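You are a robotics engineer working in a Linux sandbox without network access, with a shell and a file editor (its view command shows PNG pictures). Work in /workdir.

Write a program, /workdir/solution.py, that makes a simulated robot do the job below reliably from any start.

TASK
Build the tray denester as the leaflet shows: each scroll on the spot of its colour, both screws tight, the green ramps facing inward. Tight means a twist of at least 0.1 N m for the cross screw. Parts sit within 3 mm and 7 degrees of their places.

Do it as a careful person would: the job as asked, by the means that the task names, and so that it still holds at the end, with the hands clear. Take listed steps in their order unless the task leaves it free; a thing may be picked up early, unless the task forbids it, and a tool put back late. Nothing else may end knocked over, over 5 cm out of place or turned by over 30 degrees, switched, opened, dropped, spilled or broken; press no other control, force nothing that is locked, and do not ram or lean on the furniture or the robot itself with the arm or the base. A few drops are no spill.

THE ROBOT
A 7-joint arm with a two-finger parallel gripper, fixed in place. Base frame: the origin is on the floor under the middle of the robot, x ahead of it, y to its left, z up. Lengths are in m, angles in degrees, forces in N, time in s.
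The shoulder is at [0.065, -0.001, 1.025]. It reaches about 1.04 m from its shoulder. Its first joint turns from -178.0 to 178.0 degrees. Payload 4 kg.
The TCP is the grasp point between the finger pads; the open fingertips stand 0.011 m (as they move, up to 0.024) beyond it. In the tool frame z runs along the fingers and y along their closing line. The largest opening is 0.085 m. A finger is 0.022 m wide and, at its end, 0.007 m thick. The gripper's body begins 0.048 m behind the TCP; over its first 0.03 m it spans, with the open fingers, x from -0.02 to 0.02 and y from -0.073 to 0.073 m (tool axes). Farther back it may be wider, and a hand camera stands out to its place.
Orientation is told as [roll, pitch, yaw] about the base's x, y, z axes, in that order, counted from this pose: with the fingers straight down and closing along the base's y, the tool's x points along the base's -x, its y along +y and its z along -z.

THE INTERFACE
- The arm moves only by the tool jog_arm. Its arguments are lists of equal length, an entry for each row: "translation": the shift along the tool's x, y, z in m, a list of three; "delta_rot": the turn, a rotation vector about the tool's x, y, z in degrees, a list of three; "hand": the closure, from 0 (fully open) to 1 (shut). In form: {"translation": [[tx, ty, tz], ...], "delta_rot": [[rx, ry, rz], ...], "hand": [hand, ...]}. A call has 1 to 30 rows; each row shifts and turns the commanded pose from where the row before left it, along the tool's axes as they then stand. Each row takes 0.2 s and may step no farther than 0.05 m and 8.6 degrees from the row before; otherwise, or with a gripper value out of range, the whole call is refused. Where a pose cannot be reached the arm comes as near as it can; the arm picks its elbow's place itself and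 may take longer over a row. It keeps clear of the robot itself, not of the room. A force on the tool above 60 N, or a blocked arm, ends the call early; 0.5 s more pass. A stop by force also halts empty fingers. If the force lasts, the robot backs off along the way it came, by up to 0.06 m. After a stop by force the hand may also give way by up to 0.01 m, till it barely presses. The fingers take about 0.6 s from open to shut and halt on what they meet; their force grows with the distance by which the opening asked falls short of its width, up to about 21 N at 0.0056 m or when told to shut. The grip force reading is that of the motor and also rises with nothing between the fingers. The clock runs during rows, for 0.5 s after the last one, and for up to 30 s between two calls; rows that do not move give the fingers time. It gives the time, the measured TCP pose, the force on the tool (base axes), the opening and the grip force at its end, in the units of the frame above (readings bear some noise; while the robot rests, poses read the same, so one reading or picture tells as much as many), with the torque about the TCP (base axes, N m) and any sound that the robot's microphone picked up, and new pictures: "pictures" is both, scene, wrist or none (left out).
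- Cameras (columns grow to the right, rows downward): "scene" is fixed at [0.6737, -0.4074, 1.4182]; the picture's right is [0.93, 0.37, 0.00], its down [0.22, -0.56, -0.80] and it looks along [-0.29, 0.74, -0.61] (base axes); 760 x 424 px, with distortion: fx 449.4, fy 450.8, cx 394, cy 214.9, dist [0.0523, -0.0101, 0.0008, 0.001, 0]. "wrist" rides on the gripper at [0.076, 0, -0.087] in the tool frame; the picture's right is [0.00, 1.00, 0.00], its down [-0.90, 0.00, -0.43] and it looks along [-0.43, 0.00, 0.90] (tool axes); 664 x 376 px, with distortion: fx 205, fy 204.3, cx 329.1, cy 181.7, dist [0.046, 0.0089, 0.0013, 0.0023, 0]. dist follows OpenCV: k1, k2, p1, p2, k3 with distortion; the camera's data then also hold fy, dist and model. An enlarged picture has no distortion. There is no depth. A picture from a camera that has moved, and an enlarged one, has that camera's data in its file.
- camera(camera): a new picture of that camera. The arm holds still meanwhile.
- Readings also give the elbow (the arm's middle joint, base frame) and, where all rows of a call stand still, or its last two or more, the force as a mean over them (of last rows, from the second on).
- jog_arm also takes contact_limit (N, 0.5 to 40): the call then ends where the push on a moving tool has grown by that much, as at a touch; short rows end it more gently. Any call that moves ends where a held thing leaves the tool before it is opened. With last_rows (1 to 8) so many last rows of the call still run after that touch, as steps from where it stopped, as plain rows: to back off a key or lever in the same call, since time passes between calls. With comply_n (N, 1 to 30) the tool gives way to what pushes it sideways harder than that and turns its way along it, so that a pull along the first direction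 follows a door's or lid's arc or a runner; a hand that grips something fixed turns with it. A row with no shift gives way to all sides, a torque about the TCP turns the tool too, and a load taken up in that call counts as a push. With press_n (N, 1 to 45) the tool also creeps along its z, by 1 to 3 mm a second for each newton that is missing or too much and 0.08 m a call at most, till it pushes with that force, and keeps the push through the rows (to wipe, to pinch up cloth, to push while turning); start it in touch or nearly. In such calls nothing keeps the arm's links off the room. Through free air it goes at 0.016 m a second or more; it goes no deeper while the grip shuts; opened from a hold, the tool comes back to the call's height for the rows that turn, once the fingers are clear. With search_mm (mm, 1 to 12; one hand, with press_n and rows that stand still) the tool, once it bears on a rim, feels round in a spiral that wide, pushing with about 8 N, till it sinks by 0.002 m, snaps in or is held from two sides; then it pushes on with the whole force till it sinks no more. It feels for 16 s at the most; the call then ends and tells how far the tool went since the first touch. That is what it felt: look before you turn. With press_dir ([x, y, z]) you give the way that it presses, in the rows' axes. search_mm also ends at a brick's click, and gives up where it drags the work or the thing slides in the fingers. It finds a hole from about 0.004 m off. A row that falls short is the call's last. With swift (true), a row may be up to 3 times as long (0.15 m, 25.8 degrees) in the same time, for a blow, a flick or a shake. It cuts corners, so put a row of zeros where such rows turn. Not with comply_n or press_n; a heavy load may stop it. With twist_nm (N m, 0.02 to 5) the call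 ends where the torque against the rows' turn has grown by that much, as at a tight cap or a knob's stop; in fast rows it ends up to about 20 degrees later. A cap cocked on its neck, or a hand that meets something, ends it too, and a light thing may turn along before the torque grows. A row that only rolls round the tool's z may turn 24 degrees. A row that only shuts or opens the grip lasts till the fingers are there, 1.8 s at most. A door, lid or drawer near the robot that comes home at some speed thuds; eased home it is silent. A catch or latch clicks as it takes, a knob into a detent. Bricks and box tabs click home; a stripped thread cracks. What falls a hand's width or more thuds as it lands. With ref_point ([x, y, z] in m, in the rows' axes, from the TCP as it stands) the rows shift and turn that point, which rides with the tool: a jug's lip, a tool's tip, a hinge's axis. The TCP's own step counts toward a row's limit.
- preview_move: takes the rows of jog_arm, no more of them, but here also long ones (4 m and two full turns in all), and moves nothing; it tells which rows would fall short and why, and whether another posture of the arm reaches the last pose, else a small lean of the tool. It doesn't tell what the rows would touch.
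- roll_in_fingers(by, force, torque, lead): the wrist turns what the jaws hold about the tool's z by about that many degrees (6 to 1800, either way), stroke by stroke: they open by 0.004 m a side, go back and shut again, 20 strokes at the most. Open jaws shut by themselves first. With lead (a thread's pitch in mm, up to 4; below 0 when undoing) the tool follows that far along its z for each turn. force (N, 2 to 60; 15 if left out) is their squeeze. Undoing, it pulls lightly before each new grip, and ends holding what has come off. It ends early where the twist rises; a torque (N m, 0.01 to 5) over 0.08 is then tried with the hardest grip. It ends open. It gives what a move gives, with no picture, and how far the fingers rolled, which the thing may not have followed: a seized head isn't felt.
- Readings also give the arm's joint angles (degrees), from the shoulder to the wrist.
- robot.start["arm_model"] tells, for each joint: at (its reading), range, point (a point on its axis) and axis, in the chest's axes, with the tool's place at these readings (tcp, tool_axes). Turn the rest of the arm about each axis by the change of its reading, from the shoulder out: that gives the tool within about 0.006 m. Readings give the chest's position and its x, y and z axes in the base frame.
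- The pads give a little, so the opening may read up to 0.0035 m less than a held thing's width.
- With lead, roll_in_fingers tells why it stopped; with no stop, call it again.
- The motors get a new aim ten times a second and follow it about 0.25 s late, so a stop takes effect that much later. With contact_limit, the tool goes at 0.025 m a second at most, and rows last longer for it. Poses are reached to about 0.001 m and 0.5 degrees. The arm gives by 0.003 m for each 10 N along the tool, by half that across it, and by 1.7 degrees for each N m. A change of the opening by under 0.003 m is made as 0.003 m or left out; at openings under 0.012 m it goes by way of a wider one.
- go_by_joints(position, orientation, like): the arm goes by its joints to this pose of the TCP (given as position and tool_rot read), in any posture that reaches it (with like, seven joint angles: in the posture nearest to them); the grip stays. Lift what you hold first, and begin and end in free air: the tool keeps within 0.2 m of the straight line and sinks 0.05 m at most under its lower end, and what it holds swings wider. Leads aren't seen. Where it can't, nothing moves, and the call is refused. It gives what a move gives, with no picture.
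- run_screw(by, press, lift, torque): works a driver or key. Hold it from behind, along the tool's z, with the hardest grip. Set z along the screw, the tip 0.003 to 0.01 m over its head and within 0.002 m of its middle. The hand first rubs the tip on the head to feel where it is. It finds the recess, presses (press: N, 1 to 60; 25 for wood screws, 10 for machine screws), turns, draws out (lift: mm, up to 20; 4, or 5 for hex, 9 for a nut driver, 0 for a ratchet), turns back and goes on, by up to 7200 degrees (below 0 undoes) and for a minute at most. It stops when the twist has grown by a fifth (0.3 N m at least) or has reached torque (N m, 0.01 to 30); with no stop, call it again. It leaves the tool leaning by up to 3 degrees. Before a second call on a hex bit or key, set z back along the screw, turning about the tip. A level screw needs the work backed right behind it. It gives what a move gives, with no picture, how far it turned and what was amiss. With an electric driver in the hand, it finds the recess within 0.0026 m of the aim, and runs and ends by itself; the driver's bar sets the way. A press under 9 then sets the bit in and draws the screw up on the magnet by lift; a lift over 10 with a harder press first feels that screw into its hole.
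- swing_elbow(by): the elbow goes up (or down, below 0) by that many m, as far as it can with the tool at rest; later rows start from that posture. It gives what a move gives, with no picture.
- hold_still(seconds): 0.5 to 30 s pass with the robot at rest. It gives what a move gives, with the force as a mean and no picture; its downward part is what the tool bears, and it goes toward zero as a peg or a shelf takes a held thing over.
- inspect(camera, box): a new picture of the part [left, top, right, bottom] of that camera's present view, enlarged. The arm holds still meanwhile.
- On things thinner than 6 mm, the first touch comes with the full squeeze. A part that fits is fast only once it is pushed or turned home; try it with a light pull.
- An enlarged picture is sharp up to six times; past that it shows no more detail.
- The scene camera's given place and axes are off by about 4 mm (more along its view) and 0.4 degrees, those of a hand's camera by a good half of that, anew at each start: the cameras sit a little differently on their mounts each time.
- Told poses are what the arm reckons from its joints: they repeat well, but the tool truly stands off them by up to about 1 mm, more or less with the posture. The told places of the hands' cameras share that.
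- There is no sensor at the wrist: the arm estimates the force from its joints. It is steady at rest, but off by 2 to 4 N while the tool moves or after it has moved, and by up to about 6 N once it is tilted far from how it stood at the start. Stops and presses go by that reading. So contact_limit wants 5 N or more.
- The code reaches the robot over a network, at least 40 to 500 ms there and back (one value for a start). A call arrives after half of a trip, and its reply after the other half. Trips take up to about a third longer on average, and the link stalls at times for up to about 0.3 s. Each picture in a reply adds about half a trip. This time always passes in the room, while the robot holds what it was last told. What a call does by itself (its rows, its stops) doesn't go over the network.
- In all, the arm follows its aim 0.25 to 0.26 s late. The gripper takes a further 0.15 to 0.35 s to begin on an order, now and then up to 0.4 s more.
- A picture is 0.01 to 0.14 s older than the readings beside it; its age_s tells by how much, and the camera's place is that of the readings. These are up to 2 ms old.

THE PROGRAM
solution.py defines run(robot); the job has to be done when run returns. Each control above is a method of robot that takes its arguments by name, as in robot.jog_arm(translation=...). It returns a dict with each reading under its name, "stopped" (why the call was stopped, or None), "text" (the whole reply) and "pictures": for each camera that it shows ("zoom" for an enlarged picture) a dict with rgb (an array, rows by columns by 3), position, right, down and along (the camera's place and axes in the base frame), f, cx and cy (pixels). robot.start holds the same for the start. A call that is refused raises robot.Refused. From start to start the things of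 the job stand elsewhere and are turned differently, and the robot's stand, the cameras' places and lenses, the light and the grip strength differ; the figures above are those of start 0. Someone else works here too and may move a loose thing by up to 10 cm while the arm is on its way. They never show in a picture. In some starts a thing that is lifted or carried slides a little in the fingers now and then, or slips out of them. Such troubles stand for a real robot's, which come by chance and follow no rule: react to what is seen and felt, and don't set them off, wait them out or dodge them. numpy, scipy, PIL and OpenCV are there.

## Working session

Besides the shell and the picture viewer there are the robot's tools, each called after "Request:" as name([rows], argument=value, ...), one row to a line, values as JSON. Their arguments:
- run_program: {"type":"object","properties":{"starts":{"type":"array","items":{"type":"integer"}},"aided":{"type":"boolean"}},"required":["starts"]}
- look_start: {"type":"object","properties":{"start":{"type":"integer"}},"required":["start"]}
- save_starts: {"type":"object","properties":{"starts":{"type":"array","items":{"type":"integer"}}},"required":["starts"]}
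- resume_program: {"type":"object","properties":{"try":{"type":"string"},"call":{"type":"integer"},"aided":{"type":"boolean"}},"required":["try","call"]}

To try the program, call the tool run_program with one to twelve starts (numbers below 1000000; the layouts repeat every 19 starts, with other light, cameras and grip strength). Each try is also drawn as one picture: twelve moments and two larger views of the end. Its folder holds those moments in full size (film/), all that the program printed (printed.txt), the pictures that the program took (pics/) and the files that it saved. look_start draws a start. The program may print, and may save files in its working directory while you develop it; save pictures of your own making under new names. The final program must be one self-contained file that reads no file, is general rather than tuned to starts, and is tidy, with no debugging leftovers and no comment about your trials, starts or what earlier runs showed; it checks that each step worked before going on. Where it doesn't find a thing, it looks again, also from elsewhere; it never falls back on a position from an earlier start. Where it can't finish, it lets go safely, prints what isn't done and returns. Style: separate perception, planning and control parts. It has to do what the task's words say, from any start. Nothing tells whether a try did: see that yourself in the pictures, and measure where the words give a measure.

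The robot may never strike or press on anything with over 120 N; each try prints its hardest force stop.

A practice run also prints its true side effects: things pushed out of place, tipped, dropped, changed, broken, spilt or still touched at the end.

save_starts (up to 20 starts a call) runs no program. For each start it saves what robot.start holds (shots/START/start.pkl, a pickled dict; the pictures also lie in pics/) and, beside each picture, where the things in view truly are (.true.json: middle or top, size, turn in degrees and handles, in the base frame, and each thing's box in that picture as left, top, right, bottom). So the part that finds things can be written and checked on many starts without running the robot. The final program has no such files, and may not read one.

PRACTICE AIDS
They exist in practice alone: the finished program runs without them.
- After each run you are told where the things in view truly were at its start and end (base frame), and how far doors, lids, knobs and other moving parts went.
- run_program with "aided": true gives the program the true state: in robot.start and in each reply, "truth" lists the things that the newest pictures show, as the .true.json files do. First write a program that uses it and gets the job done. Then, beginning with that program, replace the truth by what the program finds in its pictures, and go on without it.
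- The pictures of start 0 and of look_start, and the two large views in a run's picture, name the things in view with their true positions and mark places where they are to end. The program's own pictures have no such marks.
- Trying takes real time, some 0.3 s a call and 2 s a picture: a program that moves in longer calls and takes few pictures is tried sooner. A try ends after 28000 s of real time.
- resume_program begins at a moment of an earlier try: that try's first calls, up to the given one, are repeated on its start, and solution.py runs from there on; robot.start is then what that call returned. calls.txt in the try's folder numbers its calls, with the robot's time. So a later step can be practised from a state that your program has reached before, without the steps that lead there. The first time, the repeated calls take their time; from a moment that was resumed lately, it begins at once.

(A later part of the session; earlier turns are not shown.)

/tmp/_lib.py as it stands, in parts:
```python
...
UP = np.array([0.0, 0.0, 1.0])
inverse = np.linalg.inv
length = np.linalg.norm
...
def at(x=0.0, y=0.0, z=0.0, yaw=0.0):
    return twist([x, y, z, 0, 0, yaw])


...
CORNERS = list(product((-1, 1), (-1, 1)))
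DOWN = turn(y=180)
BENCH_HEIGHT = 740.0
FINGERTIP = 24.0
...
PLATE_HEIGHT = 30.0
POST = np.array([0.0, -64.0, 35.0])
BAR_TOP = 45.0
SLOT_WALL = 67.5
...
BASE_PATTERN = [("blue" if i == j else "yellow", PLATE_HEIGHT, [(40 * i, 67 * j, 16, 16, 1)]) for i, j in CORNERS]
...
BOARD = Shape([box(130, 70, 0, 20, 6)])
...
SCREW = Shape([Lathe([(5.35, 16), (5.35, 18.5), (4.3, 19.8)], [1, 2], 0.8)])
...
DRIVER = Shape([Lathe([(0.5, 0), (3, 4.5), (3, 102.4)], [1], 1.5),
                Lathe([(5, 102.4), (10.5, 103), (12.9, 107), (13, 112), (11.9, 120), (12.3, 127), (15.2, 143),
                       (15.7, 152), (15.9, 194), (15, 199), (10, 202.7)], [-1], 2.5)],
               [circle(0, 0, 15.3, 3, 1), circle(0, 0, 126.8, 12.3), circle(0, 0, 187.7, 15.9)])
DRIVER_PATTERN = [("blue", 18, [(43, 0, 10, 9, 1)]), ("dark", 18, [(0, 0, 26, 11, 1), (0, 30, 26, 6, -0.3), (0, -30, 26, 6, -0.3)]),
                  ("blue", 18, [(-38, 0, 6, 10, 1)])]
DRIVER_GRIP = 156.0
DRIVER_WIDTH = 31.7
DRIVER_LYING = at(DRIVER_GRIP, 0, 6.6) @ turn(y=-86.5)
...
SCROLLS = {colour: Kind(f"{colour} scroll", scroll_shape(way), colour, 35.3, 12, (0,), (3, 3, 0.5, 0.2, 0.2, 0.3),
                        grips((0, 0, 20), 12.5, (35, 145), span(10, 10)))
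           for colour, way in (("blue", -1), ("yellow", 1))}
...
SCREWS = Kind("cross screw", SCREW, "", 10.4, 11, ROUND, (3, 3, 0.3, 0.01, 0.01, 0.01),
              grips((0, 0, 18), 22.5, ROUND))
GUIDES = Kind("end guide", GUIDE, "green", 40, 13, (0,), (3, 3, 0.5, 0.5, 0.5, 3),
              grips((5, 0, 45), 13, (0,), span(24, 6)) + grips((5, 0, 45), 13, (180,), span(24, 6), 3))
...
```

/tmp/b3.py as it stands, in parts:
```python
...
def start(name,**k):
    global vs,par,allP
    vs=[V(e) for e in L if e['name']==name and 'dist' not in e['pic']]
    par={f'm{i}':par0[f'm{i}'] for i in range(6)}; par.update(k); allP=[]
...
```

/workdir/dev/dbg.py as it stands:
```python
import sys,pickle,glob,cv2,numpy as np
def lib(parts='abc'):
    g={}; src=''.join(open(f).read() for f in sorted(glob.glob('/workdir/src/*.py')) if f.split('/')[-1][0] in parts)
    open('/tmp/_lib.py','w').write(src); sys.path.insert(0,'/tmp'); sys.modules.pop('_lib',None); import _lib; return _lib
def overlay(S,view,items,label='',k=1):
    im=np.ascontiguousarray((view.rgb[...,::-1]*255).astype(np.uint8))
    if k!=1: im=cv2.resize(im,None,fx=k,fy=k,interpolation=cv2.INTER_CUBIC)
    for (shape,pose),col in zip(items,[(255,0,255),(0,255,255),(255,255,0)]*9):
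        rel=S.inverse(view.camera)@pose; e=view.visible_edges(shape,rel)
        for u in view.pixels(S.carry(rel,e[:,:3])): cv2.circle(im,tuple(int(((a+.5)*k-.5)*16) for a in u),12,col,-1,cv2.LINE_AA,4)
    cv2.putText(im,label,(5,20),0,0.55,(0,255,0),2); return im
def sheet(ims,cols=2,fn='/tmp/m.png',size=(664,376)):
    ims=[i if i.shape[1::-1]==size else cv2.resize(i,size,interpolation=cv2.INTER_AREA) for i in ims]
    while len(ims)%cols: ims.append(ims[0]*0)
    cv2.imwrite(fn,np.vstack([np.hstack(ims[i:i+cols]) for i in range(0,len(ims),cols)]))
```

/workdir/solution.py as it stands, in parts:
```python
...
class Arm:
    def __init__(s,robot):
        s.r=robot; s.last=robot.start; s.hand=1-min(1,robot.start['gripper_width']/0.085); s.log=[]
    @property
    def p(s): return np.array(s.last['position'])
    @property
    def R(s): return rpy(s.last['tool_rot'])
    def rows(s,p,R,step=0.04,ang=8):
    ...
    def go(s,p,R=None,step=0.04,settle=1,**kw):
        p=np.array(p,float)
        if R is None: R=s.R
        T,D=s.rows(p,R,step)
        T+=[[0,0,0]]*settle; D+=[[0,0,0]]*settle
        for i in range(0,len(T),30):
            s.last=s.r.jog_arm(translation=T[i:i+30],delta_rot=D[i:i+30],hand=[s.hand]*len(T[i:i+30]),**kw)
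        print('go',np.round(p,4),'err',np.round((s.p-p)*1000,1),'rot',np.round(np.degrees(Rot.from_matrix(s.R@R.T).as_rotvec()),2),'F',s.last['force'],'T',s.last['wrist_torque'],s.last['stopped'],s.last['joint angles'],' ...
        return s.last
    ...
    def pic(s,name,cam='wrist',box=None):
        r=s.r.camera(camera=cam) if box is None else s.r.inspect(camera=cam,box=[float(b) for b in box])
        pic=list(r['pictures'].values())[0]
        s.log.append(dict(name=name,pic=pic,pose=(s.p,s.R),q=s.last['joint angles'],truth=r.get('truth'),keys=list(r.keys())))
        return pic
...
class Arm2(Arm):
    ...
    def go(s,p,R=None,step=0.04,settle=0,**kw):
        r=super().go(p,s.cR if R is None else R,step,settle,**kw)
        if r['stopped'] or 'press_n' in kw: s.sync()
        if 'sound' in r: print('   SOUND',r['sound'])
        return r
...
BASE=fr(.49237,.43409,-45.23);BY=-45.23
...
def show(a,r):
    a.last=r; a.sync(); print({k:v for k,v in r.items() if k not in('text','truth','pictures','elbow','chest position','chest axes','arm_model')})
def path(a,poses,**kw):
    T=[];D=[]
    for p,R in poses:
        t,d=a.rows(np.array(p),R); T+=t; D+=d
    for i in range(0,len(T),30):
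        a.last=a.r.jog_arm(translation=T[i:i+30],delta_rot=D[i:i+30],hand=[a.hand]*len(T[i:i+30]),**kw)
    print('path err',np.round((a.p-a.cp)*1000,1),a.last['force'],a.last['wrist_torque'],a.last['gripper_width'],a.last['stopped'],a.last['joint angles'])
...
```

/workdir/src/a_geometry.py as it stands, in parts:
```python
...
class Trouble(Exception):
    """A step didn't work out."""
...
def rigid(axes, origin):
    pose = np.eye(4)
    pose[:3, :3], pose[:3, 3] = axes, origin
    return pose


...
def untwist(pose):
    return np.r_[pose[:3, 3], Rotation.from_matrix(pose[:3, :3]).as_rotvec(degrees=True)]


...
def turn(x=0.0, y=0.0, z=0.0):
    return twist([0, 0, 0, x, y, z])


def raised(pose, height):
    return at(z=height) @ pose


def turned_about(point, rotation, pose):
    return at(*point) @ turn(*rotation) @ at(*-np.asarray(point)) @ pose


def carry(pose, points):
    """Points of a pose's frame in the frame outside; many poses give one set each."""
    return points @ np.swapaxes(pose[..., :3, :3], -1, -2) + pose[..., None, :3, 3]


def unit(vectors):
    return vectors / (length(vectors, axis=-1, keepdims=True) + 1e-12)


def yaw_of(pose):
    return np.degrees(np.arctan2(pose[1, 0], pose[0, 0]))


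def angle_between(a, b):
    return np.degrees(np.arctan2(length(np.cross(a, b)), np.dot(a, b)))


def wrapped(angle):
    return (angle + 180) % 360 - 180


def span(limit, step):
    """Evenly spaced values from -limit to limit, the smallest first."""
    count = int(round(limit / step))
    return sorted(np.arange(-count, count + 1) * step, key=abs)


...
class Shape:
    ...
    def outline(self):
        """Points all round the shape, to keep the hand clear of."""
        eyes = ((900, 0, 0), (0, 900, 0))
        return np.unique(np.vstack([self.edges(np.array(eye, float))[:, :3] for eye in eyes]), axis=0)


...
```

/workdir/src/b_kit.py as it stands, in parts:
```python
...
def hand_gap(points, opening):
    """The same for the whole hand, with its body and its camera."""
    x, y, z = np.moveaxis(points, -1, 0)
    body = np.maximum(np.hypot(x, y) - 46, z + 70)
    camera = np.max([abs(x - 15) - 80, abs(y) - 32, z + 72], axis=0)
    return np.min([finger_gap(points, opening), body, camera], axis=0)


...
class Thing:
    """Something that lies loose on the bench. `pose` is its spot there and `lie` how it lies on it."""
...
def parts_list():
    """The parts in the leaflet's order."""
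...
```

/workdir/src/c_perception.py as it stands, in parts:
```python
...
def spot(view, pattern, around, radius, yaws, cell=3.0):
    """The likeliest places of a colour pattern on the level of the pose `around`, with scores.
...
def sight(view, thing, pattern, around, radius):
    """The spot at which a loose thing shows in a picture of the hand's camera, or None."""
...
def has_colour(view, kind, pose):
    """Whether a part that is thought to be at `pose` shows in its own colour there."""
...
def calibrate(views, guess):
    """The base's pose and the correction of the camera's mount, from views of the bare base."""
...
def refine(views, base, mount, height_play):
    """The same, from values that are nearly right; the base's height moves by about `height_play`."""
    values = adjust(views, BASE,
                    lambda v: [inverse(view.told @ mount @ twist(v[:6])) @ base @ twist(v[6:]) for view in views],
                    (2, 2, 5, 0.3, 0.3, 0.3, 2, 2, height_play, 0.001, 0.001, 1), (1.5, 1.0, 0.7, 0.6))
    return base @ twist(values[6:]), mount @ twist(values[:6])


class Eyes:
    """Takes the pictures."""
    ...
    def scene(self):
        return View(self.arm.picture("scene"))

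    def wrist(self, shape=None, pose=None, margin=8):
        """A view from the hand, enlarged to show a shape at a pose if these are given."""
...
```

```bash
cd /workdir; cat > src/d_planning.py <<'E'
# ======================================================================================
# Planning
# ======================================================================================

SHOULDER = np.array([60.0, 0.0, 1025.0])
WRIST = 309.0          # from the TCP back to the wrist's middle
REACH = 728.0          # from the shoulder to the wrist's middle
EASY_REACH = 716.0
CLEAR_HEIGHT = BENCH_HEIGHT + 190
HOVER = 70.0
APPROACH_GAP = 13.0    # how much wider than a part the fingers come down


def wrist_of(tool):
    return tool[:3, 3] - WRIST * tool[:3, 2] - SHOULDER


def stretch(tool):
    x, y, z = wrist_of(tool)
    return np.hypot(np.hypot(x, y) - 5, z)


def bearing(vector):
    return np.degrees(np.arctan2(vector[1], vector[0]))


def lean_and_heading(tool):
    """A hand's orientation as a turn about the upright, followed by a lean about a level axis."""
    lean = unit(np.cross(-UP, tool[:3, 2])) * angle_between(-UP, tool[:3, 2])
    return lean, yaw_of(inverse(turn(*lean)) @ tool @ DOWN)


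def roll_of(tool):
    """About where the last joint stands."""
    return wrapped(180 - bearing(wrist_of(tool)) + lean_and_heading(tool)[1])


def within_reach(tool):
    """The pose, drawn toward the robot as far as it has to be."""
    x, y, z = wrist_of(tool)
    excess = np.hypot(x, y) - 5 - np.sqrt(max(REACH ** 2 - z ** 2, 0))
    return at(*-max(excess, 0) * unit(np.array([x, y]))) @ tool


def route(start, goal, step):
    """Poses on the straight way to a goal, turning the way round that the last joint can go."""
    (lean_0, heading_0), (lean_1, _) = lean_and_heading(start), lean_and_heading(goal)
    sweep = roll_of(goal) - roll_of(start) + wrapped(bearing(wrist_of(goal)) - bearing(wrist_of(start)))
    shift = goal[:3, 3] - start[:3, 3]
    count = int(max(length(shift) / step, np.hypot(length(lean_1 - lean_0), sweep) / 7.5)) + 1
    return [at(*start[:3, 3] + share * shift) @ turn(*lean_0 + share * (lean_1 - lean_0))
            @ at(yaw=heading_0 + share * sweep) @ DOWN for share in np.arange(1, count + 1) / count]


def arch(start, goal, height):
    """Poses on the way up, across at a height of the TCP and down again."""
    corners = [start] + [raised(pose, max(height - pose[2, 3], 0)) for pose in (start, goal)] + [goal]
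    poses = []
    for a, b in zip(corners, corners[1:]):
        if not np.allclose(a, b):
            poses += [within_reach(pose) for pose in route(a, b, 30) + [b]]
    return poses + [goal]


def look_pose(point, distance=330.0):
    """A pose from which the hand's camera has a point well in view, leaning only if it is far."""
    outward = at(*point, bearing(point - SHOULDER) + 180) @ DOWN
    for lean in range(0, 41, 5):
        tool = outward @ turn(y=lean) @ at(-25, 0, 87 - distance)
        if stretch(tool) < EASY_REACH:
            break
    return within_reach(tool)


def burden(tool, rise, opening, obstacles):
    """How awkward it is for the hand to come down by `rise` to a pose."""
    far, roll = max(stretch(tool), stretch(raised(tool, rise))), abs(roll_of(tool))
    near = obstacles[length(obstacles - tool[:3, 3], axis=1) < 220]
    gap = min(hand_gap(carry(inverse(raised(tool, height)), near), opening).min(initial=99)
              for height in (0, 15, 30, 50, 70))
    return (max(far - EASY_REACH, 0) + 1000 * (far > REACH) + 0.03 * roll + 0.5 * max(roll - 125, 0)
            + 1000 * (roll > 165) + 4 * max(5 - gap, 0))


def plan_seat(kind, seat, grip, obstacles):
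    """The easiest of the poses in which a part that is held with `grip` fits its seat, and its burden."""
    options = [seat @ at(yaw=spin) for spin in kind.spins]
    return min(((option, burden(option @ grip, kind.depth + 15, kind.width + 9, obstacles)) for option in options),
               key=lambda option: option[1])


def plan_grip(kind, pose, seat, obstacles):
    """The grip that is easiest both for taking a part and for seating it."""
    options = sorted(((cost + burden(pose @ grip, HOVER, kind.width + APPROACH_GAP, obstacles), grip)
                      for grip, cost in kind.grips), key=lambda option: option[0])
    best, least = None, 1000
    for cost, grip in options:
        if cost < least:
            cost += plan_seat(kind, seat, grip, obstacles)[1]
            if cost < least:
                best, least = grip, cost
    if best is None:
        raise Trouble(f"the {kind.name} is out of reach")
    return best


def plan_driver_grip(spot_pose, obstacles):
    """A grip across the lying driver's handle, with the hand's camera over its butt."""
    opening, options = DRIVER_WIDTH + APPROACH_GAP, []
    for roll, pitch in product(span(21, 3), span(24, 6)):
        hand = at(z=16.2) @ DOWN @ turn(x=roll) @ turn(y=pitch)
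        tips = [(11 * i, (opening / 2 + 7) * j, 23.3) for i, j in CORNERS]
        pad = max(10, (2.5 - carry(hand, np.array(tips))[:, 2].min()) / -hand[2, 2])
        grip = hand @ at(z=-pad)
        cost = 0.3 * np.hypot(roll, pitch) + (pad - 10) + 1000 * (pad > 19)
        options.append((cost + burden(spot_pose @ grip, 40, opening, obstacles), grip))
    cost, grip = min(options, key=lambda option: option[0])
    if cost >= 1000:
        raise Trouble("the driver is out of reach")
    return grip


def slant_of(held):
    """By how much the held driver points aside from the fingers, away from the hand's camera."""
    return np.degrees(np.arctan2(held[0, 2], -held[2, 2]))


def pivot_poses(base, held, slant):
    """The hand's poses that swing the driver between the pads to a slant, its tip against a slot's wall.

    The first two lead down into the base's opening and the last one leads off the wall.
    """
    pivot = carry(held, np.array([[0, 0, DRIVER_GRIP]]))[0]
    side, arm_length = np.sign(slant_of(held) - slant), DRIVER_GRIP - 7

    def pose(angle, back=0.0):
        tip_way = turn(y=-angle / 3)[:3, :3] @ -UP
        point = np.array([side * (SLOT_WALL - 3 - back), 0, 8]) - arm_length * tip_way
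        return base @ at(*point) @ DOWN @ turn(y=2 * angle / 3) @ at(*-pivot)

    angles = np.linspace(slant_of(held), slant, 3 + int(abs(slant_of(held) - slant) / 4))
    return [raised(pose(angles[0], 20), 55), pose(angles[0], 20)] + [pose(a) for a in angles] + [pose(slant, 12)]


def driving_pose(base, point, tip):
    """The hand's pose with the driver's tip at a point, upright or leaning just enough to reach."""
    outward = unit((point - SHOULDER) * [1, 1, 0])
    for lean in np.arange(0, 5, 0.5):
        tool = at(*point) @ turn(*lean * np.cross(outward, UP)) @ at(yaw=yaw_of(base)) @ DOWN @ at(*-tip)
        if stretch(raised(tool, 8)) < REACH - 3:
            break
    return tool


E
cat > src/e_control.py <<'E'
# ======================================================================================
# Control
# ======================================================================================

class Arm:
    """Moves the arm and the fingers."""

    def __init__(self, robot):
        self.robot, self.reading = robot, robot.start
        self.closure = 0.0

    @property
    def pose(self):
        axes = Rotation.from_euler("xyz", self.reading["tool_rot"], degrees=True).as_matrix()
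        return rigid(axes, 1000 * np.array(self.reading["position"])) @ DOWN

    @property
    def opening(self):
        return 1000 * self.reading["gripper_width"]

    def call(self, name, **arguments):
        try:
            self.reading = getattr(self.robot, name)(**arguments)
        except self.robot.Refused as refusal:
            raise Trouble(f"the robot refused a move: {refusal}") from None
        return self.reading["stopped"]

    def picture(self, camera, frame=None):
        if frame is None:
            return self.robot.camera(camera=camera)["pictures"][camera]
        return self.robot.inspect(camera=camera, box=frame)["pictures"]["zoom"]

    def follow(self, poses, **options):
        """Goes through poses, a row for each; tells why it stopped, if it did."""
        rows = np.array([untwist(inverse(a) @ b) for a, b in zip([self.pose] + poses, poses)])
        for batch in np.array_split(rows, -(-len(rows) // 30)):
            stopped = self.call("jog_arm", translation=(batch[:, :3] / 1000).tolist(), delta_rot=batch[:, 3:].tolist(),
                                hand=[self.closure] * len(batch), **options)
            if stopped:
                return stopped
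        return None

    def move(self, goal, step=20.0):
        """A straight move through free air."""
        stopped = self.follow(route(self.pose, goal, step))
        if stopped:
            raise Trouble(f"a move was cut short: {stopped}")

    def settle(self, goal, step=20.0):
        """A straight move that ends close to its goal."""
        for _ in range(3):
            self.move(goal, step)
            if length(self.pose[:3, 3] - goal[:3, 3]) < 0.5:
                break

    def rise(self, height, step=6.0):
        self.move(within_reach(raised(self.pose, height)), step)

    def feel(self, goal, limit):
        """A slow straight move that ends at a touch; tells how far above its goal the hand stays."""
        self.follow(route(self.pose, goal, 3.0), contact_limit=limit)
        return self.pose[2, 3] - goal[2, 3]

    def travel(self, goal, hanging=FINGERTIP):
        """Goes to a pose over everything on the bench, with something reaching `hanging` below the TCP."""
        stopped = self.follow(arch(self.pose, goal, CLEAR_HEIGHT + hanging))
        if stopped:
            raise Trouble(f"a move was cut short: {stopped}")
        self.lift_elbow()

    def lift_elbow(self):
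        if abs(self.reading["joint angles"][2]) > 25:
            self.call("swing_elbow", by=0.4)

    def open_to(self, width):
        self.closure = float(np.clip(1 - width / 85, 0, 1))
        self.follow([self.pose])

    def holds(self, width):
        return abs(self.opening - width) < 3


E
cat > src/f_job.py <<'E'
# ======================================================================================
# The job
# ======================================================================================

NUDGES = [(0, 0), (0, 0), (1.3, 0), (-1.3, 0), (0, 1.3), (0, -1.3)]


class Job:
    def __init__(self, robot):
        self.arm = Arm(robot)
        self.eyes = Eyes(self.arm)
        self.parts = parts_list()
        self.driver = Thing("driver", DRIVER, DRIVER_PATTERN, DRIVER_LYING, (0, 180))
        self.base = None
        self.tight = []

    # ---- Finding things

    def find_base(self):
        """Finds the base and, from three sides of it, how the hand's camera sits."""
        arm, eyes = self.arm, self.eyes
        for place in self.base_places():
            arm.travel(look_pose(place))
            for guess, _ in spot(eyes.wrist(), BASE_PATTERN, at(*place), 250, range(0, 180, 3))[:1]:
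                if guess[:3, 1] @ (guess[:3, 3] - SHOULDER) < 0:
                    guess = guess @ at(yaw=180)
                guess, views = raised(guess, PLATE_HEIGHT), []
                for yaw in (0, -90, 180):
                    arm.travel(within_reach(guess @ at(z=150, yaw=yaw) @ DOWN @ at(x=-35)), 0)
                    views.append(eyes.wrist(BASE, guess, 12))
                try:
                    base, mount = calibrate(views, guess)
                except Trouble:
                    continue
                self.base, eyes.mount = refine(views, raised(base, self.feel_post(base)), mount, 0.01)
                return
        raise Trouble("the base wasn't found")

    def base_places(self):
        middle = at(*SHOULDER[:2], BENCH_HEIGHT)
        for guess, _ in spot(self.eyes.scene(), BASE_PATTERN, middle, 900, range(0, 180, 4), 5):
            yield guess[:3, 3]
        for yaw in (45, 0, 90, -45):
            yield (middle @ at(yaw=yaw) @ at(x=550))[:3, 3]

    def feel_post(self, base):
        """How much higher than thought the base is, by a touch on its near post."""
        touch = base @ at(*POST + FINGERTIP * UP, 180) @ DOWN
        self.arm.open_to(0)
        self.arm.move(raised(touch, 30))
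        self.arm.settle(raised(touch, 14))
        height = self.arm.feel(raised(touch, -14), 6) - 14
        self.arm.rise(30)
        if height < -12:
            raise Trouble("the base's post wasn't felt")
        return height

    def pattern_of(self, thing):
        """A thing's colours; those of a board include what still stands on it."""
        return thing.pattern + [(part.kind.colour, part.rest[2, 3] + 25, [(*part.rest[:2, 3], 12, 12, 1)])
                                for part in self.parts
                                if part.holder is thing and thing.shape is BOARD and part.kind.colour and not part.taken]

    def likely_places(self, thing):
        """Where it was last seen, where the scene camera suggests, and then all along the bench."""
        bench = raised(self.base, -PLATE_HEIGHT)
        if thing.pose is not None:
            yield thing.pose[:3, 3]
        for guess, score in spot(self.eyes.scene(), self.pattern_of(thing), bench, 600, range(0, 360, 6), 4):
            if score > 0.4:
                yield guess[:3, 3]
        for y, x in product((30, -110, 170), (330, -330)):
            yield (bench @ at(x, y))[:3, 3]

    def locate(self, thing):
        """Looks where a loose thing lies now."""
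        for place in self.likely_places(thing):
            for _ in range(3):
                self.arm.travel(look_pose(place))
                found = sight(self.eyes.wrist(), thing, self.pattern_of(thing), at(*place), 220)
                if found is None:
                    break
                thing.pose, off, place = found, length(found[:3, 3] - place), found[:3, 3]
                if off < 70:
                    return
        raise Trouble(f"the {thing.name} wasn't found")

    def pose_of(self, part):
        return self.base @ part.seat if part.placed else part.holder.pose @ part.rest

    def obstacles(self, but=None):
        """Points on everything that the hand should keep clear of."""
        known = [part for part in self.parts if part is not but
                 and (part.placed or not part.taken and part.holder.pose is not None)]
        boards = {part.holder for part in self.parts if part.holder.shape is BOARD and part.holder.pose is not None}
        return np.vstack([carry(self.base, BASE.outline)] + [carry(board.pose, BOARD.outline) for board in boards]
                         + [carry(self.pose_of(part), part.kind.shape.outline[::2]) for part in known])

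    def look_at(self, kind, guess, play):
        """The pose of a part that should be near `guess`, or None if it isn't there."""
        view = self.eyes.wrist(kind.shape, guess, 12)
        turns = span(4, 2) if play[5] > 1 else [0]
        pose, support = fit(view, kind.shape, guess, play, (span(7, 1), span(7, 1), [0], [0], [0], turns))
        return pose if support > 0.5 and has_colour(view, kind, pose) else None

    def look_at_held(self, shape, held, pad_point, play=(2, 0.5, 2, 0.7, 3, 0.7)):
        """The pose of a held thing in the tool's frame; it may have slid or swung between the pads."""
        tool = self.arm.pose
        view, pads = self.eyes.wrist(shape, tool @ held, 15), tool @ at(*pad_point)
        pose, support = fit(view, shape, tool @ held, play, frame=pads)
        search = span(9, 1.5), [0], span(12, 1.5), [0], span(21, 1.5), [0]
        other, other_support = fit(view, shape, tool @ held, play, search, pads)
        if other_support > support + 0.05:
            pose, support = other, other_support
        return inverse(tool) @ pose if support > 0.4 else held

    # ---- Handling parts

    def grasp(self, tool, width, name):
        """Comes down on a thing from above it, takes it and lifts it off."""
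        arm = self.arm
        arm.settle(raised(tool, 36))
        if arm.feel(tool, 10) > 3:
            arm.rise(40)
            raise Trouble(f"the fingers met something on their way to the {name}")
        arm.open_to(0)
        if not arm.holds(width):
            arm.open_to(width + APPROACH_GAP)
            arm.rise(40)
            raise Trouble(f"the fingers didn't close on the {name}")
        gripping = arm.pose
        arm.rise(32)
        return gripping

    def pick(self, part):
        """Takes a part from its holder; gives its pose in the tool's frame."""
        arm, kind = self.arm, part.kind
        arm.open_to(kind.width + APPROACH_GAP)
        self.locate(part.holder)
        grip = plan_grip(kind, self.pose_of(part), self.base @ part.seat, self.obstacles(part))
        arm.travel(raised(self.pose_of(part) @ grip, HOVER))
        pose = self.look_at(kind, self.pose_of(part), kind.play)
        if pose is None:
            raise Trouble(f"the {kind.name} isn't where it was")
        return inverse(self.grasp(pose @ grip, kind.width, kind.name)) @ pose

    def insert(self, part, held):
        """Carries a held part to the base and lowers it into its seat."""
        arm, kind = self.arm, part.kind
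        seat, _ = plan_seat(kind, self.base @ part.seat, inverse(held), self.obstacles(part))
        hanging = max(carry(held, kind.shape.outline)[:, 2].max(), FINGERTIP)
        arm.travel(raised(seat @ inverse(held), kind.depth + 15), hanging)
        for nudge in NUDGES:
            if not arm.holds(kind.width):
                raise Trouble(f"the {kind.name} has left the fingers")
            held = self.look_at_held(kind.shape, held, (0, 0, 14))
            goal = at(*nudge) @ seat @ inverse(held)
            arm.settle(raised(goal, kind.depth + 4))
            if arm.feel(raised(goal, -3), 8) < 5:
                return
            arm.move(raised(goal, kind.depth + 15), 6)
        raise Trouble(f"the {kind.name} doesn't go into its seat")

    def start_screw(self):
        """Runs the screw that the fingers hold into its post, stroke by stroke."""
        arm = self.arm
        for stroke in range(SCREW_STROKES):
            if stroke:
                arm.open_to(SCREWS.width + 8)
                arm.follow([arm.pose @ at(yaw=-20 * k) for k in range(1, 11)])
                arm.open_to(0)
            angle = roll_of(arm.pose) + 100
            arm.follow([arm.pose @ at(z=turned / 360, yaw=turned) for turned in np.linspace(0, angle, 13)[1:]])

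    def fit_part(self, part):
        arm, kind = self.arm, part.kind
        held = self.pick(part)
        part.taken = True
        self.insert(part, held)
        if kind is SCREWS:
            self.start_screw()
        arm.open_to(kind.width + 9)
        arm.rise(55, 10)
        part.placed = True
        seat = self.base @ part.seat
        if self.look_at(kind, seat, (2, 2, 2, 1, 1, 2)) is None:
            print(f"The {kind.name} doesn't show in its seat.")

    # ---- The driver

    def pick_driver(self):
        arm, driver = self.arm, self.driver
        arm.open_to(DRIVER_WIDTH + APPROACH_GAP)
        self.locate(driver)
        grip = plan_driver_grip(driver.pose, self.obstacles())
        arm.travel(within_reach(raised(driver.pose @ grip, HOVER)))
        view = self.eyes.wrist(DRIVER, driver.pose @ driver.lie)
        search = span(7, 1), span(7, 1), [0], [0], [0], span(4, 1)
        pose, support = fit(view, DRIVER, driver.pose @ driver.lie, (3, 3, 0.5, 0.01, 0.2, 3), search, driver.pose)
        if support < 0.5:
            raise Trouble("the driver isn't where it was")
        driver.pose = pose @ inverse(driver.lie)
        return inverse(self.grasp(driver.pose @ grip, DRIVER_WIDTH, "driver")) @ pose

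    def look_at_driver(self, held):
        pivot = carry(held, np.array([[0, 0, DRIVER_GRIP]]))[0]
        return self.look_at_held(DRIVER, held, pivot, (2, 0.5, 2, 0.7, 3, 0.01))

    def swing_driver(self, held, slant):
        """Swings the driver between the pads to a slant; gives its pose in the tool's frame."""
        arm = self.arm
        above, beside, *swing = pivot_poses(self.base, held, slant)
        if abs(slant_of(held)) > 30:
            arm.travel(above, 40)
        else:
            arm.move(above)
        arm.settle(beside, 10)
        arm.move(swing[0], 5)
        arm.follow(swing[1:])
        arm.rise(62, 15)
        pivot = carry(held, np.array([[0, 0, DRIVER_GRIP]]))[0]
        return turned_about(pivot, (0, slant_of(held) - slant, 0), held)

    def tighten(self, screw, held):
        """Turns a screw till it is tight; gives the driver's pose in the tool's frame."""
        arm = self.arm
        x, y = screw.seat[:2, 3]
        bar, head = carry(self.base, np.array([[x + 18, y, BAR_TOP], [x, y, BAR_TOP + 4]]))
        arm.move(within_reach(driving_pose(self.base, bar + 14 * UP, held[:3, 3])))
        held = self.look_at_driver(held)
        touch = driving_pose(self.base, bar, held[:3, 3])
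        arm.settle(raised(touch, 8))
        longer = arm.feel(raised(touch, -8), 6) - 8
        print("longer", longer, held[:3, 3], slant_of(held))
        tip = held[:3, 3] + longer * UP
        arm.rise(10)
        for _ in range(4):
            arm.settle(driving_pose(self.base, head + 5 * UP, tip))
            self.eyes.wrist(SCREW, self.base @ screw.seat)
            stopped = arm.call("run_screw", by=2400, press=10, lift=4, torque=0.3)
            proud = carry(arm.pose, tip[None])[0, 2] - bar[2]
            print("run", stopped, arm.reading.get("turned"), proud)
            arm.rise(9, 4)
            if stopped and arm.reading.get("turned", 0) < 30 and _:
                break
        self.tight.append(screw)
        return held

    def tighten_screws(self):
        arm = self.arm
        lying = self.pick_driver()
        held = self.swing_driver(lying, 0)
        for screw in self.parts:
            if screw.kind is SCREWS:
                held = self.tighten(screw, held)
        held = self.swing_driver(held, slant_of(lying))
        goal = self.driver.pose @ self.driver.lie @ inverse(held)
        arm.travel(raised(goal, 35), 40)
        arm.feel(raised(goal, -4), 6)
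        arm.open_to(DRIVER_WIDTH + APPROACH_GAP)
        arm.rise(60, 10)

    def build(self):
        self.arm.lift_elbow()
        self.find_base()
        for part in self.parts:
            if part.kind is GUIDES and not self.tight:
                self.tighten_screws()
            self.fit_part(part)
        self.arm.travel(look_pose(self.base[:3, 3]))


SCREW_STROKES = 3


def run(robot):
    job = Job(robot)
    try:
        job.build()
    except Trouble as trouble:
        print("Not finished:", trouble)
E
cat > dev/wrap.py <<'E'


# ---------------- development wrapper (not part of the final program)
import pickle as _pk, time as _tm, traceback as _tb, sys as _sys
_LOG = []; _N = [0]; _OUT = []
def _note(*a):
    _OUT.append(' '.join(str(x) for x in a))
_print = print
def print(*a):
    _note('>>', *a); _print(*a)
_fit = fit
_NAMES = {id(v): k for k, v in list(globals().items()) if isinstance(v, Shape)}
_NAMES.update({id(k.shape): c.upper() for c, k in SCROLLS.items()})
def fit(view, shape, guess, spread, search=(), frame=None):
    pose, support = _fit(view, shape, guess, spread, search, frame)
    fr = guess if frame is None else frame
    d = untwist(inverse(fr) @ pose @ inverse(guess) @ fr)
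    _note('   fit', _sys._getframe(1).f_code.co_name, _NAMES.get(id(shape)), 'pic', _N[0] - 1, 'sup %.2f' % support, 'd', np.round(d, 1).tolist(), 'at', np.round(pose[:3, 3], 1).tolist())
    _LOG[-1]['fits'].append((_NAMES.get(id(shape)), pose, support, guess, view.camera, view.tool, view.opening, view.told))
    return pose, support
class _Robot:
    def __init__(s, r): s.r = r; s.start = r.start; s.Refused = r.Refused; s.k = 0; s.last = r.start
    def __getattr__(s, name):
        def call(**kw):
            r = getattr(s.r, name)(**kw); s.k += 1
            if name in ('camera', 'inspect'):
                pic = dict(list(r['pictures'].values())[0])
                pic['jpg'] = cv2.imencode('.jpg', pic.pop('rgb'), [cv2.IMWRITE_JPEG_QUALITY, 95])[1]
                _LOG.append(dict(pic=pic, call=s.k, cam=kw['camera'], fits=[], truth=r.get('truth'), position=s.last['position'], tool_rot=s.last['tool_rot'], width=s.last['gripper_width'])); _N[0] += 1
            else:
                s.last = r
                f = _sys._getframe(2); st = []
                while f and len(st) < 3 and f.f_code.co_name != 'build': st.append(f.f_code.co_name); f = f.f_back
                _note(s.k, 't%.0f' % r['time'], name if name != 'jog_arm' else '', '<'.join(x for x in st if x != 'follow'), np.round(np.array(r['position']) * 1000, 1).tolist(), r['tool_rot'], 'w%.1f' % (r['gripper_width'] * 1000), 'F', r['force'], 'j3,7', r['joint angles'][2], r['joint angles'][6], ('STOP ' + r['stopped'][:110]) if r['stopped'] else '', ('SOUND ' + str(r['sound'])) if r.get('sound') else '', ('turned %s' % r['turned']) if 'turned' in r else '')
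                if name == 'run_screw': _note('      ', r['text'][r['text'].find('chest axes'):][60:].replace('\n', ' | '))
            return r
        return call
_run = run; _init = Job.__init__; _JOB = []
def _jinit(self, robot):
    _init(self, robot); _JOB.append(self)
    if 'RESUME' in globals(): RESUME(self)
Job.__init__ = _jinit
def run(robot):
    t = _tm.time()
    try: _run(_Robot(robot))
    except Exception: print(_tb.format_exc())
    finally:
        j = _JOB[-1]
        if j.base is not None: _note('base', np.round(untwist(j.base), 3).tolist(), 'mount', np.round(untwist(j.eyes.mount), 3).tolist())
        _pk.dump(_LOG, open('log.pkl', 'wb')); open('log.txt', 'w').write('\n'.join(_OUT) + '\n')
        _print('real %.0f s, robot %.0f s, placed %d, pictures %d' % (_tm.time() - t, j.arm.reading['time'], sum(p.placed for p in j.parts), _N[0]))
E
cat > dev/build.sh <<'E'
#!/bin/bash
# build.sh [final | extra.py]
cd /workdir
if [ "$1" = final ]; then cat src/*.py > solution.py; else cat src/*.py dev/wrap.py $1 > solution.py; fi
python -m pyflakes solution.py 2>/dev/null; python -c "import ast;ast.parse(open('solution.py').read())"; wc -l solution.py
E
chmod +x dev/build.sh; dev/build.sh
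cat > /tmp/t3.py <<'E'
import sys,json,time; sys.path.insert(0,'/workdir/dev')
from dbg import *
S=lib('abcdef'); from _lib import *
class R: start=pickle.load(open('/workdir/shots/0/start.pkl','rb'))
j=Job(R); j.base=at(492.37,434.09,770.1,-45.23)
j.parts[0].holder.pose=at(202.57,560.65,740,-44.89); j.parts[4].holder.pose=at(618,138.5,740,-51.17); j.parts[-1].holder.pose=at(320.67,681.3,740,-53.65)
for p in j.parts:
    t=time.time(); ob=j.obstacles(p); g=plan_grip(p.kind,j.pose_of(p),j.base@p.seat,ob); s,b=plan_seat(p.kind,j.base@p.seat,g,ob)
    T=j.pose_of(p)@g; T2=s@g
    gap=lambda T,w:min(hand_gap(carry(inverse(raised(T,h)),ob),w).min() for h in (0,15,30,50,70))
    print(p.kind.name,np.round(g[:3,3],1),np.round(lean_and_heading(g)[0]),round(lean_and_heading(g)[1]),'roll',round(roll_of(T)),round(roll_of(T2)),'str',round(stretch(T)),round(stretch(T2)),'gap',round(gap(T,p.kind.width+13),1),round(gap(T2,p.kind.width+9),1),round(time.time()-t,2))
    p.taken=p.placed=True
    if p is j.parts[7]:
        D=at(760.5,217,740,99.5); g=plan_driver_grip(D,j.obstacles()); T=D@g; held=inverse(T)@D@DRIVER_LYING
        print('driver',np.round(g[:3,3],1),np.round(lean_and_heading(g)[0]),roll_of(T),stretch(T),slant_of(held),held[:3,3])
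        for P in pivot_poses(j.base,held,0)[::4]: print(np.round((inverse(j.base)@P)[:3,3]),np.round((inverse(j.base)@P@held)[:3,3]),round(roll_of(P)),round(stretch(P)))
        h2=turned_about(carry(held, np.array([[0, 0, DRIVER_GRIP]]))[0],(0,slant_of(held),0),held); print(slant_of(h2),h2[:3,3])
        T=driving_pose(j.base,carry(j.base,np.array([[0,64,54]]))[0],h2[:3,3]); print(lean_and_heading(T),stretch(T))
L=look_pose(np.array([879,156,740.])); print(L.round(2),stretch(L),roll_of(L)); L=look_pose(np.array([400,400,740.])); print(L.round(2),stretch(L),roll_of(L))
E
python /tmp/t3.py
```

```text
1237 solution.py
blue scroll [-0.  -0.  32.5] [ 0. -0.  0.] 35 roll 102 128 str 503 678 gap 9.5 5.5 0.01
yellow scroll [-0.  -0.  32.5] [ 0. -0.  0.] 35 roll 96 121 str 532 679 gap 9.5 9.4 0.01
yellow scroll [-0.  -0.  32.5] [ 0. -0.  0.] 35 roll 90 129 str 567 552 gap 9.5 9.4 0.01
blue scroll [-0.  -0.  32.5] [ 0. -0.  0.] 35 roll 85 120 str 607 552 gap 9.5 5.5 0.01
bearing bar [ 0. -0. 21.] [ 0.  0. -0.] 180 roll -70 90 str 516 681 gap 10.5 8.0 0.01
bearing bar [ 0. -0. 21.] [ 0.  0. -0.] 180 roll -57 90 str 577 555 gap 2.3 8.0 0.01
cross screw [ 0.   0.  40.5] [-0.  0.  0.] -90 roll 14 0 str 576 684 gap 18.5 6.6 0.02
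cross screw [ 0.   0.  40.5] [-0.  0.  0.] -90 roll 19 0 str 592 559 gap 24.0 6.6 0.02
driver [-0.   0.6 27.3] [-3. -0.  0.] -97.89158946777809 713.5588052280734 86.50478472907355 [-156.            0.50242518   20.70621072]
[-18.  -0. 200.] [48.  0. 57.] 111 662
[  7.  -0. 149.] [85.  0. 12.] 112 661
[ 18.  -0. 155.] [118.   0.  34.] 110 660
[ 28.  -0. 161.] [149.   0.  59.] 107 658
[ 39.  -0. 165.] [175.   0.  86.] 104 656
[ 50.  -0. 167.] [198.   0. 113.] 101 654
[ 61.  -0. 168.] [216.   0. 141.] 97 651
1.4140772857802625e-15 [ -0.29097145   0.50242518 167.19489403]
(array([ 0.35405426, -0.35305181,  0.        ]), np.float64(-45.230000000000004)) 721.592266832081
end guide [ 5.  0. 58.] [ 0. -0.  0.] 0 roll 116 -98 str 623 625 gap 37.0 12.4 0.01
end guide [ 5.  0. 58.] [ 0. -0.  0.] 0 roll 122 98 str 656 624 gap 37.0 12.4 0.01
guide rod [  0.   0. 119.] [-0.  0.  0.] -90 roll -20 7 str 581 688 gap 19.6 28.2 0.02
guide rod [  0.   0. 119.] [-0.  0.  0.] -90 roll -26 -7 str 606 689 gap 19.6 28.2 0.02
guide rod [  0.   0. 119.] [-0.  0.  0.] -90 roll -32 8 str 637 585 gap 19.6 28.2 0.02
guide rod [  0.   0. 119.] [-0.  0.  0.] -90 roll -36 -9 str 673 586 gap 77.5 28.2 0.02
top frame [ -0. -54.  18.] [ 0. -0.  0.] 0 roll 55 90 str 682 587 gap 10.3 63.0 0.05
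[[ 9.5000e-01  1.9000e-01  2.5000e-01  7.9350e+02]
 [ 1.8000e-01 -9.8000e-01  5.0000e-02  1.3971e+02]
 [ 2.6000e-01  0.0000e+00 -9.7000e-01  9.6825e+02]
 [ 0.0000e+00  0.0000e+00  0.0000e+00  1.0000e+00]] 704.4764007182972 0.0
[[ 6.5000e-01  7.6000e-01 -0.0000e+00  3.8381e+02]
 [ 7.6000e-01 -6.5000e-01 -0.0000e+00  3.8095e+02]
 [-0.0000e+00  0.0000e+00 -1.0000e+00  9.8300e+02]
 [ 0.0000e+00  0.0000e+00  0.0000e+00  1.0000e+00]] 562.3970382246193 0.0
```

Request:
run_program(starts=[0])

```text
start 0: the program ran to its end; ended at 367 s after 185 calls; force stops 0; side effects: denester screw is still touched; picture: runs/021_start0/film.png
truly, at the start (base frame, m): blue scroll middle [0.107, 0.606, 0.784], turned -45.0 degrees; blue scroll middle [0.248, 0.467, 0.784], turned -45.0 degrees; yellow scroll middle [0.154, 0.56, 0.784], turned -45.0 degrees; yellow scroll middle [0.201, 0.513, 0.784], turned -45.0 degrees; guide rod middle [0.156, 0.656, 0.813], turned -45.0 degrees; guide rod middle [0.203, 0.61, 0.813], turned -45.0 degrees; guide rod middle [0.25, 0.563, 0.813], turned -45.0 degrees; guide rod middle [0.297, 0.517, 0.813], turned -45.0 degrees; bearing bar middle [0.547, 0.17, 0.772], turned -51.0 degrees; end guide middle [0.66, 0.141, 0.795], turned -51.0 degrees; bearing bar middle [0.634, 0.063, 0.772], turned -51.0 degrees; end guide middle [0.704, 0.087, 0.795], turned -51.0 degrees; top frame middle [0.32, 0.682, 0.757], turned -53.0 degrees; cross screw middle [0.581, 0.238, 0.771], turned -51.0 degrees; cross screw middle [0.616, 0.196, 0.771], turned -51.0 degrees; parts board middle [0.202, 0.561, 0.75], turned -45.0 degrees
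truly, at the end (base frame, m): blue scroll middle [0.417, 0.418, 0.794], turned -44.0 degrees; blue scroll middle [0.565, 0.452, 0.794], turned -45.0 degrees; yellow scroll middle [0.474, 0.361, 0.794], turned -45.0 degrees; yellow scroll middle [0.509, 0.509, 0.794], turned -45.0 degrees; guide rod middle [0.156, 0.656, 0.813], turned -45.0 degrees; guide rod middle [0.203, 0.61, 0.813], turned -45.0 degrees; guide rod middle [0.25, 0.563, 0.813], turned -45.0 degrees; guide rod middle [0.297, 0.517, 0.813], turned -45.0 degrees; bearing bar middle [0.537, 0.48, 0.81], turned 135.0 degrees; end guide middle [0.66, 0.141, 0.795], turned -51.0 degrees; bearing bar middle [0.446, 0.39, 0.81], turned 135.0 degrees; end guide middle [0.704, 0.087, 0.795], turned -51.0 degrees; top frame middle [0.32, 0.682, 0.757], turned -53.0 degrees; cross screw middle [0.54, 0.482, 0.833], turned -45.0 degrees; cross screw middle [0.616, 0.196, 0.771], turned -51.0 degrees; leaflet middle [0.642, 0.652, 0.873], turned -43.0 degrees
Not finished: the cross screw doesn't go into its seat
real 363 s, robot 367 s, placed 6, pictures 39
```

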